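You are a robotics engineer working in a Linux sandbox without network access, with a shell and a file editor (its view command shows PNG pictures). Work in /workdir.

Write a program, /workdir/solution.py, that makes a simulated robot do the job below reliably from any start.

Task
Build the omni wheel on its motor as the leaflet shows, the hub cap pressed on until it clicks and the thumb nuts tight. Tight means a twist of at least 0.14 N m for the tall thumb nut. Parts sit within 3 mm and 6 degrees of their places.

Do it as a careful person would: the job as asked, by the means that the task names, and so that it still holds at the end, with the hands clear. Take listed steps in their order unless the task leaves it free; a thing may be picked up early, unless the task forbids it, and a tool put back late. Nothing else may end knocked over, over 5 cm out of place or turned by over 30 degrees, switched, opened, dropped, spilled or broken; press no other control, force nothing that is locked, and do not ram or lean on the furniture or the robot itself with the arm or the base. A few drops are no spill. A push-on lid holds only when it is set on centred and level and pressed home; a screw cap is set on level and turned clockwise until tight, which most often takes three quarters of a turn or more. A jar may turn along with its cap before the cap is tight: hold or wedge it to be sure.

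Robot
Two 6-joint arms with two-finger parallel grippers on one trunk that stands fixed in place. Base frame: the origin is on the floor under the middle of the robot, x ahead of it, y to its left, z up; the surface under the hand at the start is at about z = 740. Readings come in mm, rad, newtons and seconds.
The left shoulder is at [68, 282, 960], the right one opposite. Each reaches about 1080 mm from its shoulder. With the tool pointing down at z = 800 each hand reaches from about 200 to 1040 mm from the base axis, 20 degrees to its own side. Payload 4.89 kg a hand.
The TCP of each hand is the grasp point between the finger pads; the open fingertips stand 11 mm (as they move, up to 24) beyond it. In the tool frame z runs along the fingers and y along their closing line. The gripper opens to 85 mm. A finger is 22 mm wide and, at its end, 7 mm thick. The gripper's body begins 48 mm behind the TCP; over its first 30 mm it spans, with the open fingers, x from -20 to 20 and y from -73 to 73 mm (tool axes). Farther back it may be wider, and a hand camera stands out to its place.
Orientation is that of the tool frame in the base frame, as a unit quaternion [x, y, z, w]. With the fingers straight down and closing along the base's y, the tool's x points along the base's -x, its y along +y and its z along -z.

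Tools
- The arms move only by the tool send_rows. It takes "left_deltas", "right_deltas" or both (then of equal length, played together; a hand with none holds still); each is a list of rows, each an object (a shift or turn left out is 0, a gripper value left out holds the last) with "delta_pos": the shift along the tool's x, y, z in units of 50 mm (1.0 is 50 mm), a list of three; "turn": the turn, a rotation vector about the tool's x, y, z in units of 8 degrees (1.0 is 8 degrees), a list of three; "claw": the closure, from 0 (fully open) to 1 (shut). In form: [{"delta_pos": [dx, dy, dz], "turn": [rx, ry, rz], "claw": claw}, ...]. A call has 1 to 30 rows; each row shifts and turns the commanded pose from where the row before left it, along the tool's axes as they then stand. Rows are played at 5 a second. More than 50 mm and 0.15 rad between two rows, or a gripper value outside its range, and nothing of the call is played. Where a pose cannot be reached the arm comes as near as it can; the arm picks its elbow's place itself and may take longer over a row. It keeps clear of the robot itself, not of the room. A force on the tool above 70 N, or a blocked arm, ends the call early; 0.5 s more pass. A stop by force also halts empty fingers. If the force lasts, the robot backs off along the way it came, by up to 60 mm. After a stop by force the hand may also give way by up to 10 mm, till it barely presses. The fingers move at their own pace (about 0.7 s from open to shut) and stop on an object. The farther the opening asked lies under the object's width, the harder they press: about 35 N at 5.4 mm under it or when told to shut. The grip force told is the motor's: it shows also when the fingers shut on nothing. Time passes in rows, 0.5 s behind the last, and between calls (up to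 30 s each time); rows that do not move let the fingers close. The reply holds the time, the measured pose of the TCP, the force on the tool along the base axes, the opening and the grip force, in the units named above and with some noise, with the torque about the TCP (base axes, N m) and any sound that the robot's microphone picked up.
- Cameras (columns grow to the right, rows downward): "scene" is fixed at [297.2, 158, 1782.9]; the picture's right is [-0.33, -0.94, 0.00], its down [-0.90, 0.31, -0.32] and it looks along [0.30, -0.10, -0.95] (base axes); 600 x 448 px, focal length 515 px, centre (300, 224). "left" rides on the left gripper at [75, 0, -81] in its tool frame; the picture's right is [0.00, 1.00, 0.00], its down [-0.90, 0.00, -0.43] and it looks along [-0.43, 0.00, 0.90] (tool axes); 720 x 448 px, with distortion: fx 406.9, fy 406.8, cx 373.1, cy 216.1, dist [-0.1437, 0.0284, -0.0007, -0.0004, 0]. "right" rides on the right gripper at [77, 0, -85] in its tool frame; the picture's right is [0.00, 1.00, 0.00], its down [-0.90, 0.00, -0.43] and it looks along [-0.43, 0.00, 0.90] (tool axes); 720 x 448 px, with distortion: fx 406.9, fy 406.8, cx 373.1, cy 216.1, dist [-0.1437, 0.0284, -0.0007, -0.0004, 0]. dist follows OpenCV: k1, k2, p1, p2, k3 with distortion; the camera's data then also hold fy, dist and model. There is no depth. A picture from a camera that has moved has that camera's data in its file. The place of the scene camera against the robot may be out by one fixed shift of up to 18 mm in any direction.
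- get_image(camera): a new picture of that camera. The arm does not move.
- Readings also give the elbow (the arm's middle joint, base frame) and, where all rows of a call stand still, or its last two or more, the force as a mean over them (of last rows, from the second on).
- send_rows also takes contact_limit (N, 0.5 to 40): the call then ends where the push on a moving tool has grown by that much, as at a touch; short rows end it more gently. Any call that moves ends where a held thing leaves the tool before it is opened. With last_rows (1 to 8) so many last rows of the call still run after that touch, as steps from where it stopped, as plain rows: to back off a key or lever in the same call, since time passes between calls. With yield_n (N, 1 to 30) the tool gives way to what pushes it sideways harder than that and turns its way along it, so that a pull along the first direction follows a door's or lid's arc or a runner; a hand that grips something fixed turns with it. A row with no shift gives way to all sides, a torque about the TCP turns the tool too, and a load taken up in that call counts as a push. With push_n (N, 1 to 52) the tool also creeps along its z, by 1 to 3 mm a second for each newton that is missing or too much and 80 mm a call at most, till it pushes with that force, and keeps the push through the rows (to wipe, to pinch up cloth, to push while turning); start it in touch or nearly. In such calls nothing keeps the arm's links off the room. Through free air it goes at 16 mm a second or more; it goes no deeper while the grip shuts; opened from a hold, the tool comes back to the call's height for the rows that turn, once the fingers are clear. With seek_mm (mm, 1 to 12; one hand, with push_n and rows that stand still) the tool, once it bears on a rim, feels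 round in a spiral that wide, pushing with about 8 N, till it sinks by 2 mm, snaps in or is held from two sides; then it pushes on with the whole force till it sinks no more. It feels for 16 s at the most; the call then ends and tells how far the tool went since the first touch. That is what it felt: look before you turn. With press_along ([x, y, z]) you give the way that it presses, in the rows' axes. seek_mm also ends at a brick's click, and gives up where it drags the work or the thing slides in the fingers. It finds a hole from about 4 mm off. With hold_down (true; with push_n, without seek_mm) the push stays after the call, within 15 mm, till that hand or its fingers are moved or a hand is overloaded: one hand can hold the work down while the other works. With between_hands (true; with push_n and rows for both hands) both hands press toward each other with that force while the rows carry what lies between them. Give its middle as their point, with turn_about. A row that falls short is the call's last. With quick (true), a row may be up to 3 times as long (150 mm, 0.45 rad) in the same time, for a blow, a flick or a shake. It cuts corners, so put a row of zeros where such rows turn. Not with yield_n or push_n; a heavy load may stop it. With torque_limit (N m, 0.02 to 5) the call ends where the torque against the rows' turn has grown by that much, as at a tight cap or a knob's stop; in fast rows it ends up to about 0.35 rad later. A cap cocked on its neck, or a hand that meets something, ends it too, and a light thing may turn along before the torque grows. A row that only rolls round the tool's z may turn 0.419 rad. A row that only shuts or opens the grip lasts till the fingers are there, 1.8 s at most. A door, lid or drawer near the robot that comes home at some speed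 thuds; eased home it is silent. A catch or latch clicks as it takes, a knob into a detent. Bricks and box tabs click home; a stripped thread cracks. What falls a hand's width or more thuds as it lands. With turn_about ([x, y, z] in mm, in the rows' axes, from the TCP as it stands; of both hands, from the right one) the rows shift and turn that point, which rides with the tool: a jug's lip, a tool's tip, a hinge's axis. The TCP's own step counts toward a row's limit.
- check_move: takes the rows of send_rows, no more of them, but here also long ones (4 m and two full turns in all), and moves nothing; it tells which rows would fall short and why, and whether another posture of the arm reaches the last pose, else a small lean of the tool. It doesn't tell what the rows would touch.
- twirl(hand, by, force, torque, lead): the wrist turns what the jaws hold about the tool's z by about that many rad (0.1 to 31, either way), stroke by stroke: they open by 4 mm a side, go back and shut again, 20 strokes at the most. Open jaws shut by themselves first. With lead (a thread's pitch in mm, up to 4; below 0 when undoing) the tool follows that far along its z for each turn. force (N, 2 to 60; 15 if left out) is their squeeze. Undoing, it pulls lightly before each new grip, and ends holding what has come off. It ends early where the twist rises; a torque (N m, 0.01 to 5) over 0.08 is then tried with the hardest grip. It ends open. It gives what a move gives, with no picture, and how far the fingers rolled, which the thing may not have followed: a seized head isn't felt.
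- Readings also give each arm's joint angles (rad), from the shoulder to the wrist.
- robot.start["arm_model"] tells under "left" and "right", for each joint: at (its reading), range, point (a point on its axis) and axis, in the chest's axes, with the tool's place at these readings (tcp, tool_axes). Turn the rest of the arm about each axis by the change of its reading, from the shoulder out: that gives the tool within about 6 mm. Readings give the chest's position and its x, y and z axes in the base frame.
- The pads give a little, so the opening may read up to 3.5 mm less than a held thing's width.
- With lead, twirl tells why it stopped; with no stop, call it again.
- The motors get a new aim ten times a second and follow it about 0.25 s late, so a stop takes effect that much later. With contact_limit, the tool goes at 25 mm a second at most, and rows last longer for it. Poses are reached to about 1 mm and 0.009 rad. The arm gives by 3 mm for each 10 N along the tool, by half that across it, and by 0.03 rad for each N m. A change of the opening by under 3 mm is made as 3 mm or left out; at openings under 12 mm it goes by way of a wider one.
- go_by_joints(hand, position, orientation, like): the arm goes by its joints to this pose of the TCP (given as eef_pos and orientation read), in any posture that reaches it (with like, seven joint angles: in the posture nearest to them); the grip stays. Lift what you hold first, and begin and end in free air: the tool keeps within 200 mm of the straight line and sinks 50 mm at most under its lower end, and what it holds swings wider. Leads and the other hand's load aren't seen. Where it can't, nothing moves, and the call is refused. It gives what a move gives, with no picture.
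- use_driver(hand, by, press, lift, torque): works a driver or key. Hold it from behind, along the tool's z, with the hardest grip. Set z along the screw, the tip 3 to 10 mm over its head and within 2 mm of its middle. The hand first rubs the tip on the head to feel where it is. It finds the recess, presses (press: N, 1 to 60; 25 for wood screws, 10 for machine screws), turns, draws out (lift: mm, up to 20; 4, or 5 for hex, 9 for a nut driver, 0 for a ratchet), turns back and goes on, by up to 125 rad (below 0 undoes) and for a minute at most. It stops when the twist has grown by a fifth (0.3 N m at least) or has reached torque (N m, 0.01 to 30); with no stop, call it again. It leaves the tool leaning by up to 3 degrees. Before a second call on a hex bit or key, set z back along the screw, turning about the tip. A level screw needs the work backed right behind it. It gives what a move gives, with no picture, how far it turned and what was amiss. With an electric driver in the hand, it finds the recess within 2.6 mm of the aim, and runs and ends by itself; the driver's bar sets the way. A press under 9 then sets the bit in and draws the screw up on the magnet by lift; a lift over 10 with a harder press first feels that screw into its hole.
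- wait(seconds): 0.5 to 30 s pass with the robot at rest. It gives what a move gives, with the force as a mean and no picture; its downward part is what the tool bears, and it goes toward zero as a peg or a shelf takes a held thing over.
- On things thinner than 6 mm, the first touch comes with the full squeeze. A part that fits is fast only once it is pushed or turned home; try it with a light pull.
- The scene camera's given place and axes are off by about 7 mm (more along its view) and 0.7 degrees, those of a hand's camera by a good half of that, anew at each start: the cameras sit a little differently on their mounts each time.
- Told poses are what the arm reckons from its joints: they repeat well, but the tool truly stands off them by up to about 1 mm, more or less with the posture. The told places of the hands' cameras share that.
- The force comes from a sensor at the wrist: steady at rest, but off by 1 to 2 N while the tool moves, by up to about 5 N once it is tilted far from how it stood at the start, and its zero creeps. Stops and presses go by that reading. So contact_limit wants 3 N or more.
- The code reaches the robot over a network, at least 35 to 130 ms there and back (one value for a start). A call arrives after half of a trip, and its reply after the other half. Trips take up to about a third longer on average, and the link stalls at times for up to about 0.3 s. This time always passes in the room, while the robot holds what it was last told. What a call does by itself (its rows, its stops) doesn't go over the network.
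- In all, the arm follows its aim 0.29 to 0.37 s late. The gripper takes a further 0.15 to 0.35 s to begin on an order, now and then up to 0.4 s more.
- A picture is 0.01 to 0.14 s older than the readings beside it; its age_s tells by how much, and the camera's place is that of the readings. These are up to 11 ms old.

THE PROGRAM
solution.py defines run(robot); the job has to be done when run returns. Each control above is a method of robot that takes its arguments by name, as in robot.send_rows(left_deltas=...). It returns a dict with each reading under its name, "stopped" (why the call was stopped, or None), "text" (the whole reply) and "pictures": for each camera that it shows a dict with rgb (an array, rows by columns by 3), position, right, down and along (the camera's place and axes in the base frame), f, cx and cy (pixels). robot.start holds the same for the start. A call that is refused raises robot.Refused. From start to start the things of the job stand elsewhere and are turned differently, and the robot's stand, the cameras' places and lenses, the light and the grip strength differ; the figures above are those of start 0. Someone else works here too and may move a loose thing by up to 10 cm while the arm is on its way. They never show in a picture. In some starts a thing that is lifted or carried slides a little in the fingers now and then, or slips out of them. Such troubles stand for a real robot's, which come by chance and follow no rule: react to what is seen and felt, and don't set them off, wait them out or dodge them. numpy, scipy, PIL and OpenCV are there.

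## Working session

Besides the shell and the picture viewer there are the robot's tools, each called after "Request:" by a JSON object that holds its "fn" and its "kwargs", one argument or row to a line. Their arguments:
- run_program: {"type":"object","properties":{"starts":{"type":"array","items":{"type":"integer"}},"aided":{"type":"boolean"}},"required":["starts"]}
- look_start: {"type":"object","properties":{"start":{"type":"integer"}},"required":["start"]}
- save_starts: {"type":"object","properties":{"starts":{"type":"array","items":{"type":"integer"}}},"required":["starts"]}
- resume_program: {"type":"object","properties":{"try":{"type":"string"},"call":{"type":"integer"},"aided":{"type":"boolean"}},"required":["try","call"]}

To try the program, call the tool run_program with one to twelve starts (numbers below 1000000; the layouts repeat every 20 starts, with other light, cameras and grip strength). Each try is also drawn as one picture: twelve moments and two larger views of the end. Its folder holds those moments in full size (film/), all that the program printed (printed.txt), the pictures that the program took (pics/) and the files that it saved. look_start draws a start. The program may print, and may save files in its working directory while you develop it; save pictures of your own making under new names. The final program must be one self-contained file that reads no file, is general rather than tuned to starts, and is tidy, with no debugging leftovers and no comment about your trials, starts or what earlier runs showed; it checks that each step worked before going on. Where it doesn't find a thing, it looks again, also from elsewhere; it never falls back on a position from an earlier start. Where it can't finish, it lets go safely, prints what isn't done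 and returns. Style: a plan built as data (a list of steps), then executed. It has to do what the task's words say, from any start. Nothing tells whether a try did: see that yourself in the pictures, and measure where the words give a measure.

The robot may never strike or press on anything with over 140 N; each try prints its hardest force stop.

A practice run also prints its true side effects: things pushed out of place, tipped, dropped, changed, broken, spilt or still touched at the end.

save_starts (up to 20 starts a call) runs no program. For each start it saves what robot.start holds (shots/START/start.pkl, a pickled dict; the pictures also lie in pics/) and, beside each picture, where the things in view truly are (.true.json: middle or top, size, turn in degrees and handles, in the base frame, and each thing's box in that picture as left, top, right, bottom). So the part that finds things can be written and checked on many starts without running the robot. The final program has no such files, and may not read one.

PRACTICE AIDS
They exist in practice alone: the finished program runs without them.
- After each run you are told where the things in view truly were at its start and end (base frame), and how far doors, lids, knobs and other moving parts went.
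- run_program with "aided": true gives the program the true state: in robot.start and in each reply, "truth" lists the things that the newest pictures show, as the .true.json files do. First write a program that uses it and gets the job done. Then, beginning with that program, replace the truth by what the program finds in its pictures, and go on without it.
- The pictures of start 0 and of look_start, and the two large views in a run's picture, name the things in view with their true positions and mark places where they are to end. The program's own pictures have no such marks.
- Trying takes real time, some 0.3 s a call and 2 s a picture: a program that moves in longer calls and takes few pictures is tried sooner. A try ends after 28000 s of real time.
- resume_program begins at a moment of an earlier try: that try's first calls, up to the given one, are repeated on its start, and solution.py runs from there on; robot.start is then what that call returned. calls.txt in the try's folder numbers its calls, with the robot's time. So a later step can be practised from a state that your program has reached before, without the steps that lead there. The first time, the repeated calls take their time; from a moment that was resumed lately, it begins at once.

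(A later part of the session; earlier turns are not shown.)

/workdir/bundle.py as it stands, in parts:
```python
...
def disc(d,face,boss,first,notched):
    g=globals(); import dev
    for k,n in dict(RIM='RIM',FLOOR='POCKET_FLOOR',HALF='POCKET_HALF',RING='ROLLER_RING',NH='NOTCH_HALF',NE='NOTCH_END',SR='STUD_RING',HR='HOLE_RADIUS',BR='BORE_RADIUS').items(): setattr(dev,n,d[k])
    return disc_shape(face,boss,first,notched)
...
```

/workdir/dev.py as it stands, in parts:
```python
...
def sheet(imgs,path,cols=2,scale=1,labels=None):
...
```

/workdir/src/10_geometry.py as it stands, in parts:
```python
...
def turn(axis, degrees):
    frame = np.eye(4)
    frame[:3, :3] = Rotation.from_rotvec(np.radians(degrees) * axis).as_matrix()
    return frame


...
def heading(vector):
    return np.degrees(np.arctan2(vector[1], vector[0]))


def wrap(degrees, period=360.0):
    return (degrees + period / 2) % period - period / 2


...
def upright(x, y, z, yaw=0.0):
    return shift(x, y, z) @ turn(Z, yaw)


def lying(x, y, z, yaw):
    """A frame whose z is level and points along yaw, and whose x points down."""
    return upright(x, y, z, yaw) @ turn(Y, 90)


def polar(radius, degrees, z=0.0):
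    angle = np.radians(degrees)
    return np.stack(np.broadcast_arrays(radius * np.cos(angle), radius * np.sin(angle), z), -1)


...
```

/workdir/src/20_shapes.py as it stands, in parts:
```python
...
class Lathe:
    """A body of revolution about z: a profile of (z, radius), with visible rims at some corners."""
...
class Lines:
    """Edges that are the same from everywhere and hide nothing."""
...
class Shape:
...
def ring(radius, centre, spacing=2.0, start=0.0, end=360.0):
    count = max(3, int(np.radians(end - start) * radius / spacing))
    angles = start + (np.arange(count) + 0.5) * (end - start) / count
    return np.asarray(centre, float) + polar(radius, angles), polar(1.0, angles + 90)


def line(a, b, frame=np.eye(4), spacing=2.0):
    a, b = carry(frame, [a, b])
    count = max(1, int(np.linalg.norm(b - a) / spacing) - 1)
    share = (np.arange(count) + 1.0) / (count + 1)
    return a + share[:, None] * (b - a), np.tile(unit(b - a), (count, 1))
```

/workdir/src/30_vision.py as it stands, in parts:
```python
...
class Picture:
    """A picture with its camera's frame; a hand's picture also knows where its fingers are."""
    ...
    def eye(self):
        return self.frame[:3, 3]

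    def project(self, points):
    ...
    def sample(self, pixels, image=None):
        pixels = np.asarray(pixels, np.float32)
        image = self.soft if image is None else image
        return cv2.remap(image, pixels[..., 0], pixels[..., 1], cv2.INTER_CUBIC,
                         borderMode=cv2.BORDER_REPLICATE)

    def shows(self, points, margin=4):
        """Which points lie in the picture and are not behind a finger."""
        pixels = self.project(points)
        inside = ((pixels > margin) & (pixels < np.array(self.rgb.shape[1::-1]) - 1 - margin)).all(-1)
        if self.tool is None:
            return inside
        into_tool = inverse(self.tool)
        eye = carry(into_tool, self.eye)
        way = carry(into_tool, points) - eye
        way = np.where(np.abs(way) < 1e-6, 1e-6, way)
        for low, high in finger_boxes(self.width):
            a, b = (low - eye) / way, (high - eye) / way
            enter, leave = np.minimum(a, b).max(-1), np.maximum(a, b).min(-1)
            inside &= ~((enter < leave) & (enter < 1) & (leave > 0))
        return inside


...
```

View /workdir/tmp/b.png

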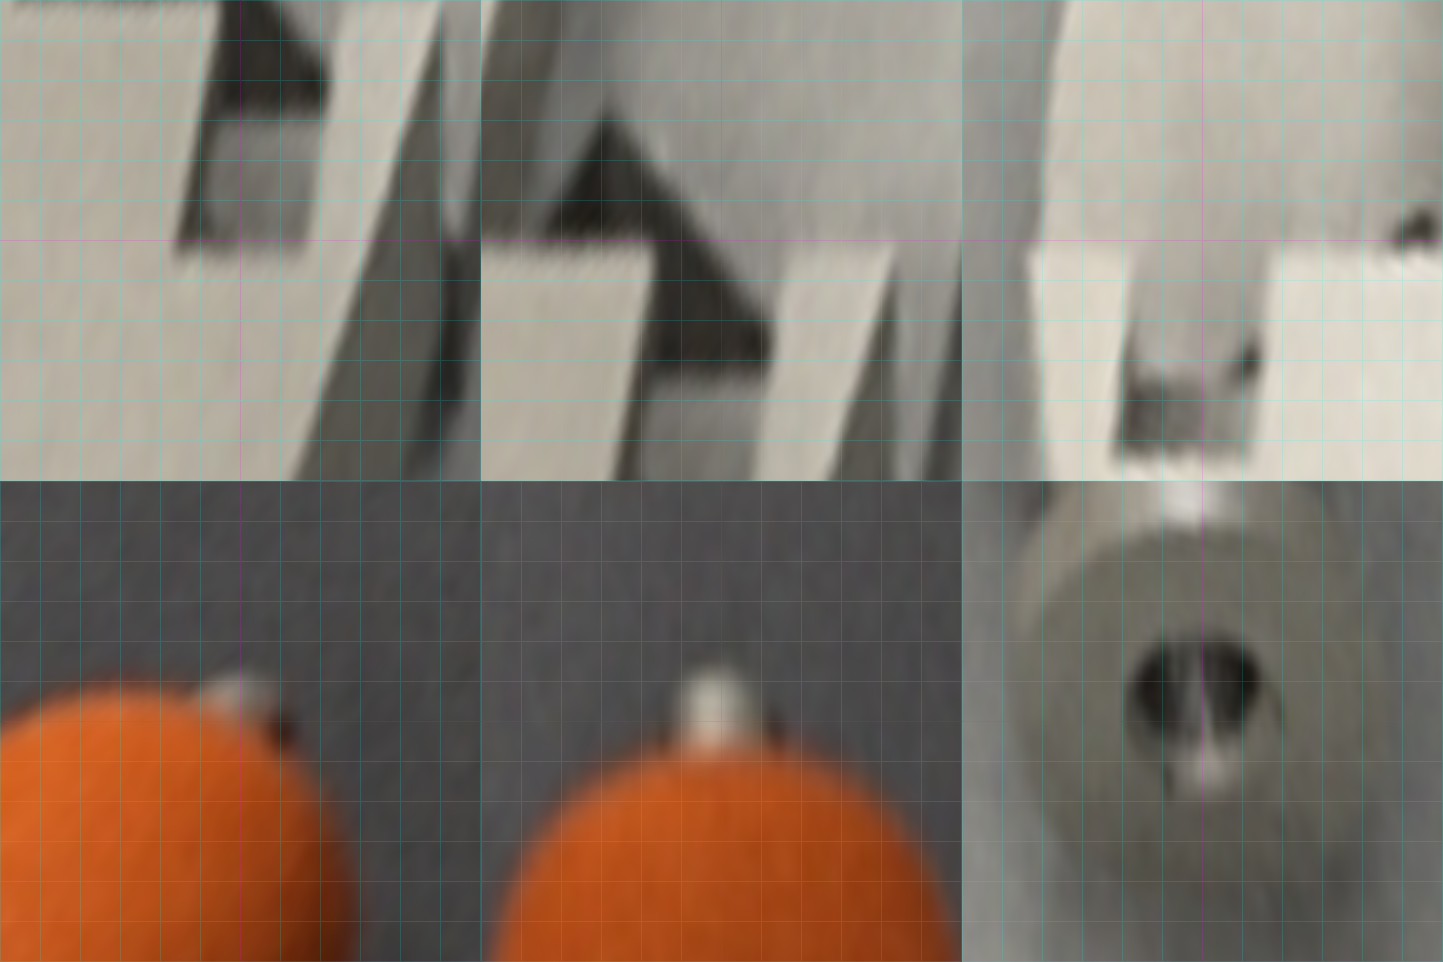

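```bash
cd /workdir; cat > src/25_parts.py <<'EOF'
TABLE = 740.0
RIM, POCKET_FLOOR, POCKET_HALF = 73.4, 47.55, 19.95
ROLLER_RING, NOTCH_HALF, NOTCH_END, NOTCH_SINK = 62.0, 3.3, 26.6, 3.5
STUD_RING, HOLE_RADIUS, BORE_RADIUS, BOSS_RADIUS, BOSS_HEIGHT = 35.0, 3.28, 6.23, 18.0, 9.05
FLANGE_TOP, STUD_TOP, SHAFT_TOP = 45.5, 109.8, 119.8
STUD_ANGLES = (0, 120, 240)
ROLLER_RADIUS, ROLLER_HALF, AXLE_RADIUS, AXLE_HALF, RACK_HEIGHT = 13.05, 18.7, 2.7, 25.8, 17.6
CAP_RADIUS, CAP_HEIGHT = 11.9, 13.2
NUT_HALF, HEAD_RADIUS, HEAD_HEIGHT, FOOT_RADIUS = 15.75, 10.65, 10.5, 9.5


def disc_outline(face, first_pocket, notched):
    """A disc's top outline and holes; its x axis points at a stud hole."""
    pieces = [ring(HOLE_RADIUS, polar(STUD_RING, angle, face), 1.0) for angle in STUD_ANGLES]
    pieces.append(ring(BORE_RADIUS, (face + BOSS_HEIGHT) * Z, 1.2))
    mouth = np.degrees(np.arcsin(POCKET_HALF / RIM))
    wall = [(POCKET_FLOOR, POCKET_HALF), (np.sqrt(RIM ** 2 - POCKET_HALF ** 2), POCKET_HALF)]
    if notched:
        near, far = ROLLER_RING - NOTCH_HALF, ROLLER_RING + NOTCH_HALF
        wall[1:1] = [(near, POCKET_HALF), (near, NOTCH_END), (far, NOTCH_END), (far, POCKET_HALF)]
    for angle in first_pocket + 60 * np.arange(6):
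        pocket = upright(0, 0, face, angle)
        pieces.append(ring(RIM, face * Z, 2.5, angle + mouth + 1, angle + 59 - mouth))
        pieces.append(line((POCKET_FLOOR, -POCKET_HALF, 0), (POCKET_FLOOR, POCKET_HALF, 0), pocket, 2.5))
        pieces += [line((a[0], side * a[1], 0), (b[0], side * b[1], 0), pocket)
                   for a, b in zip(wall, wall[1:]) for side in (-1, 1)]
    return Lines(*pieces)


class Disc:
    """One of the wheel's discs: its thickness, its height on the motor and where its pockets lie."""

    def __init__(self, colour, face, level, first_pocket, notched):
        self.name, self.colour, self.face, self.level = colour + " disc", colour, face, level
        self.first_pocket = first_pocket
        self.shape = Shape(disc_outline(face, first_pocket, notched),
                           Lathe([(face, BOSS_RADIUS), (face + BOSS_HEIGHT, BOSS_RADIUS)], [], sides=False))

    def seat(self, pocket):
        """A seated roller's frame in the disc's frame."""
        return turn(Z, self.first_pocket + 60 * pocket) @ lying(ROLLER_RING, 0, self.face - NOTCH_SINK, 90)


GREEN = Disc("green", 17.1, FLANGE_TOP, 30, True)
WHITE = Disc("white", 27.2, GREEN.level + GREEN.face, 0, True)
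BLUE = Disc("blue", 11.8, WHITE.level + WHITE.face, 0, False)

SHAFT = Lathe([(FLANGE_TOP, 5.95), (SHAFT_TOP - 1.5, 5.95), (SHAFT_TOP, 5.0)], [2])
STUDS = [Lathe([(FLANGE_TOP, 2.85), (STUD_TOP, 2.85)], [1], polar(STUD_RING, angle)) for angle in STUD_ANGLES]
MOTOR_BODY = Lathe([(10, 44), (38, 44), (38.01, 41.7), (FLANGE_TOP, 41.7)], [3], sides=False)
MOTOR = Shape(Lines(*[line((62, -58, 9), (62, 58, 9), turn(Z, angle), 3) for angle in (0, 90, 180, 270)]),
              Lines(*[ring(3.8, polar(50 * np.sqrt(2), angle, 15.5), 1.2) for angle in (45, 135, 225, 315)]),
              MOTOR_BODY, SHAFT)
ROTOR = Shape(*STUDS, screens=[SHAFT])

ROLLER = Shape(Lathe([(ROLLER_HALF * t, ROLLER_RADIUS - 2.5 * t * t) for t in np.linspace(-1, 1, 9)],
                     [0, 8], spacing=1.2))
CAP = Shape(Lathe([(0, CAP_RADIUS), (CAP_HEIGHT - 2, CAP_RADIUS), (CAP_HEIGHT, 10.0)], [0, 2], spacing=1.2))
NUT = Shape(Lathe([(-NUT_HALF, FOOT_RADIUS), (2.6 - NUT_HALF, FOOT_RADIUS), (2.61 - NUT_HALF, 6.35),
                   (NUT_HALF - HEAD_HEIGHT - 0.01, 6.35), (NUT_HALF - HEAD_HEIGHT, HEAD_RADIUS),
                   (NUT_HALF, HEAD_RADIUS)], [0, 1, 4, 5], spacing=1.2))


EOF
cat > src/40_finders.py <<'EOF'
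# ---------------------------------------------------------------- rough finding

WORK_AREA = (230, 960, -560, 680)
HUES = {"orange": (17, 14, 0.55), "yellow": (47, 11, 0.5), "green": (140, 35, 0.3), "blue": (220, 16, 0.38)}


class Overhead:
    """What a picture shows of a level plane, at 1 mm a cell, with the table's colour taken out."""

    def __init__(self, picture, window, z):
        self.corner = np.array([window[0], window[2]], float)
        x, y = np.meshgrid(np.arange(*window[:2]), np.arange(*window[2:]), indexing="ij")
        points = np.stack([x, y, np.full(x.shape, z)], -1)
        shown = picture.shows(points[::3, ::3], margin=1)
        self.valid = shown.repeat(3, 0).repeat(3, 1)[:x.shape[0], :x.shape[1]]
        self.rgb = np.maximum(picture.sample(picture.project(points)), 1) / picture.table_colour()
        self.grey = self.rgb.mean(-1)

    def coloured(self, colour):
        hue, saturation, value = np.moveaxis(cv2.cvtColor(self.rgb.astype(np.float32), cv2.COLOR_RGB2HSV), -1, 0)
        if colour == "white":
            return self.valid & (saturation < 0.25) & (value > 0.7)
        middle, spread, least = HUES[colour]
        return self.valid & (np.abs(wrap(hue - middle)) < spread) & (saturation > least) & (value > 0.15)

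    def place(self, cell):
        return self.corner + cell


def window_about(point, reach):
    x, y = np.round(point[:2])
    return x - reach, x + reach, y - reach, y + reach


def ring_mean(image, inner, outer):
    distance = np.hypot(*np.mgrid[-outer:outer + 1, -outer:outer + 1])
    kernel = ((distance >= inner) & (distance <= outer)).astype(np.float32)
    return cv2.filter2D(image.astype(np.float32), -1, kernel / kernel.sum(), borderType=cv2.BORDER_REPLICATE)


def peaks(score, least, spacing, count):
    cells = np.argwhere((score == ndimage.maximum_filter(score, 2 * spacing + 1)) & (score > least))
    chosen = []
    for cell in sorted(cells, key=lambda cell: -score[tuple(cell)]):
        if len(chosen) < count and all(np.hypot(*(cell - other)) > spacing for other in chosen):
            chosen.append(cell)
    return chosen


def blobs(view, colour, smallest, largest):
    """Middle and long direction of each patch of that colour and about that area."""
    mask = cv2.morphologyEx(view.coloured(colour).astype(np.uint8), cv2.MORPH_OPEN, np.ones((3, 3), np.uint8))
    labels, _ = ndimage.label(mask)
    for index, box in enumerate(ndimage.find_objects(labels), 1):
        cells = np.argwhere(labels[box] == index) + [box[0].start, box[1].start]
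        if smallest < len(cells) < largest:
            yield view.place(cells.mean(0)), heading(np.linalg.eigh(np.cov(cells.T))[1][:, 1])


def spot_motor(picture, window):
    """A bright round flange in a dark surround."""
    view = Overhead(picture, window, TABLE + FLANGE_TOP)
    score = ring_mean(view.valid & (view.grey > 0.6), 8, 39) ** 2 * ring_mean(view.valid & (view.grey < 0.55), 44, 52)
    return [[upright(*view.place(cell), TABLE, yaw) for yaw in range(-45, 45, 5)] for cell in peaks(score, 0.25, 50, 3)]


def spot_disc(disc, picture, window, floor=TABLE):
    """A dark bore and three dark holes in a face of the disc's colour."""
    face = Overhead(picture, window, floor + disc.face)
    boss = Overhead(picture, window, floor + disc.face + BOSS_HEIGHT)
    bores = ring_mean(np.log(boss.grey), 8, 13) - ring_mean(np.log(boss.grey), 0, 4)
    bores *= boss.valid & (ring_mean(face.coloured(disc.colour), 16, 44) > 0.55)
    holes = (ring_mean(np.log(face.grey), 5, 8) - ring_mean(np.log(face.grey), 0, 2)) * face.valid
    holes = ndimage.maximum_filter(np.clip(holes, 0, 0.6), 3)
    yaws, found = np.arange(-60, 60), []
    for cell in peaks(bores, 0.25, 10, 12):
        at = cell + polar(STUD_RING, yaws[:, None] + STUD_ANGLES)[..., :2]
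        darkness = np.sqrt(ndimage.map_coordinates(holes, np.moveaxis(at, -1, 0), order=1)).sum(1)
        yaw = yaws[ndimage.gaussian_filter1d(darkness, 2, mode="wrap").argmax()]
        found.append((darkness.max() * min(bores[tuple(cell)], 1.0), upright(*face.place(cell), floor, yaw)))
    return [[frame] for _, frame in sorted(found, key=lambda entry: -entry[0])[:3]]


def spot_rollers(picture, window, height=TABLE + RACK_HEIGHT):
    view = Overhead(picture, window, height)
    return [[lying(*middle, height, yaw + extra) for extra in (0, -12, 12, -25, 25)]
            for middle, yaw in blobs(view, "orange", 450, 3500)]


def spot_cap(picture, window):
    view = Overhead(picture, window, TABLE + CAP_HEIGHT / 2)
    return [[upright(*middle, TABLE)] for middle, _ in blobs(view, "yellow", 280, 1500)]


def spot_nuts(picture, window):
    """Small colourless patches with much detail on an otherwise plain table."""
    view = Overhead(picture, window, TABLE + HEAD_RADIUS)
    tone = np.log(view.grey)
    detail = np.abs(cv2.GaussianBlur(tone, (0, 0), 1.0) - cv2.GaussianBlur(tone, (0, 0), 3.0))
    dark = cv2.morphologyEx((view.grey < 0.5).astype(np.uint8), cv2.MORPH_OPEN, np.ones((11, 11), np.uint8))
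    gaudy = ndimage.binary_opening(np.ptp(view.rgb, axis=-1) > 0.3 * view.rgb.max(-1), iterations=2)
    plain = ~ndimage.binary_dilation(dark | gaudy | ~view.valid, iterations=7)
    detail = np.minimum(detail, 0.08) * plain
    score = ring_mean(detail, 0, 15) - 1.5 * ring_mean(detail, 24, 34)
    return [view.place(cell) for cell in peaks(score * (ring_mean(plain, 0, 10) > 0.7), 0.012, 22, 10)]


EOF
python3 - <<'EOF'
import re
s=open('/workdir/src/30_vision.py').read()
s=s.replace('''    def shows(self''','''    def table_colour(self):
        """The middling colour of the picture's light, nearly grey parts."""
        pixels = self.soft[::6, ::6].reshape(-1, 3)
        pixels = pixels[np.ptp(pixels, axis=1) <= 0.25 * pixels.max(axis=1)]
        if len(pixels) < 100:
            return np.full(3, 150.0)
        brightness = pixels.mean(axis=1)
        return np.median(pixels[brightness > 0.6 * np.percentile(brightness, 85)], axis=0)

    def shows(self''')
open('/workdir/src/30_vision.py','w').write(s)
EOF
cat >> dev.py <<'EOF'
def truth(s):
    seen={}
    for c in ['scene','left','right']:
        for t in json.load(open(f'/workdir/shots/{s}/pics/000_{c}.true.json'))['things']: seen[(t['name'],tuple(t['centre']))]=t
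    return list(seen.values())
def startpics(s):
    d=pickle.load(open(f'/workdir/shots/{s}/start.pkl','rb')); out={}
    for c,p in d['pictures'].items():
        if c=='scene': out[c]=Picture(p)
        else:
            T=np.eye(4);T[:3,:3]=Rotation.from_quat(d[c+'_orientation']).as_matrix();T[:3,3]=d[c+'_eef_pos']; out[c]=Picture(p,T,85)
    return out
EOF
cat > t4.py <<'EOF'
from dev import *
ims=[]
for s in range(20):
    p=startpics(s)['scene']; t=time.time()
    im=p.rgb.astype(np.uint8).copy()
    def mark(P,c,txt=''):
        u=p.project(P); cv2.circle(im,(int(u[0]),int(u[1])),9,c,1); cv2.putText(im,txt,(int(u[0])+8,int(u[1])),0,.4,c)
    for i,h in enumerate(spot_motor(p,WORK_AREA)): mark(h[0][:3,3]+45*Z,(255,0,0),'M%d'%i)
    for d in (GREEN,WHITE,BLUE):
        for i,h in enumerate(spot_disc(d,p,WORK_AREA)): mark(h[0][:3,3]+d.face*Z,(255,0,255),d.colour[0]+str(i))
    for h in spot_rollers(p,WORK_AREA): mark(h[0][:3,3],(0,255,0))
    for h in spot_cap(p,WORK_AREA): mark(h[0][:3,3],(0,0,255),'c')
    for i,h in enumerate(spot_nuts(p,WORK_AREA)): mark(np.r_[h,750],(0,255,255),'n%d'%i)
    ims.append(im)
print(time.time()-t)
for k in range(4): sheet(ims[k*6:k*6+6],f'tmp/f{k}.png',3)
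EOF
python3 t4.py
```

```text
1.2207493782043457
```

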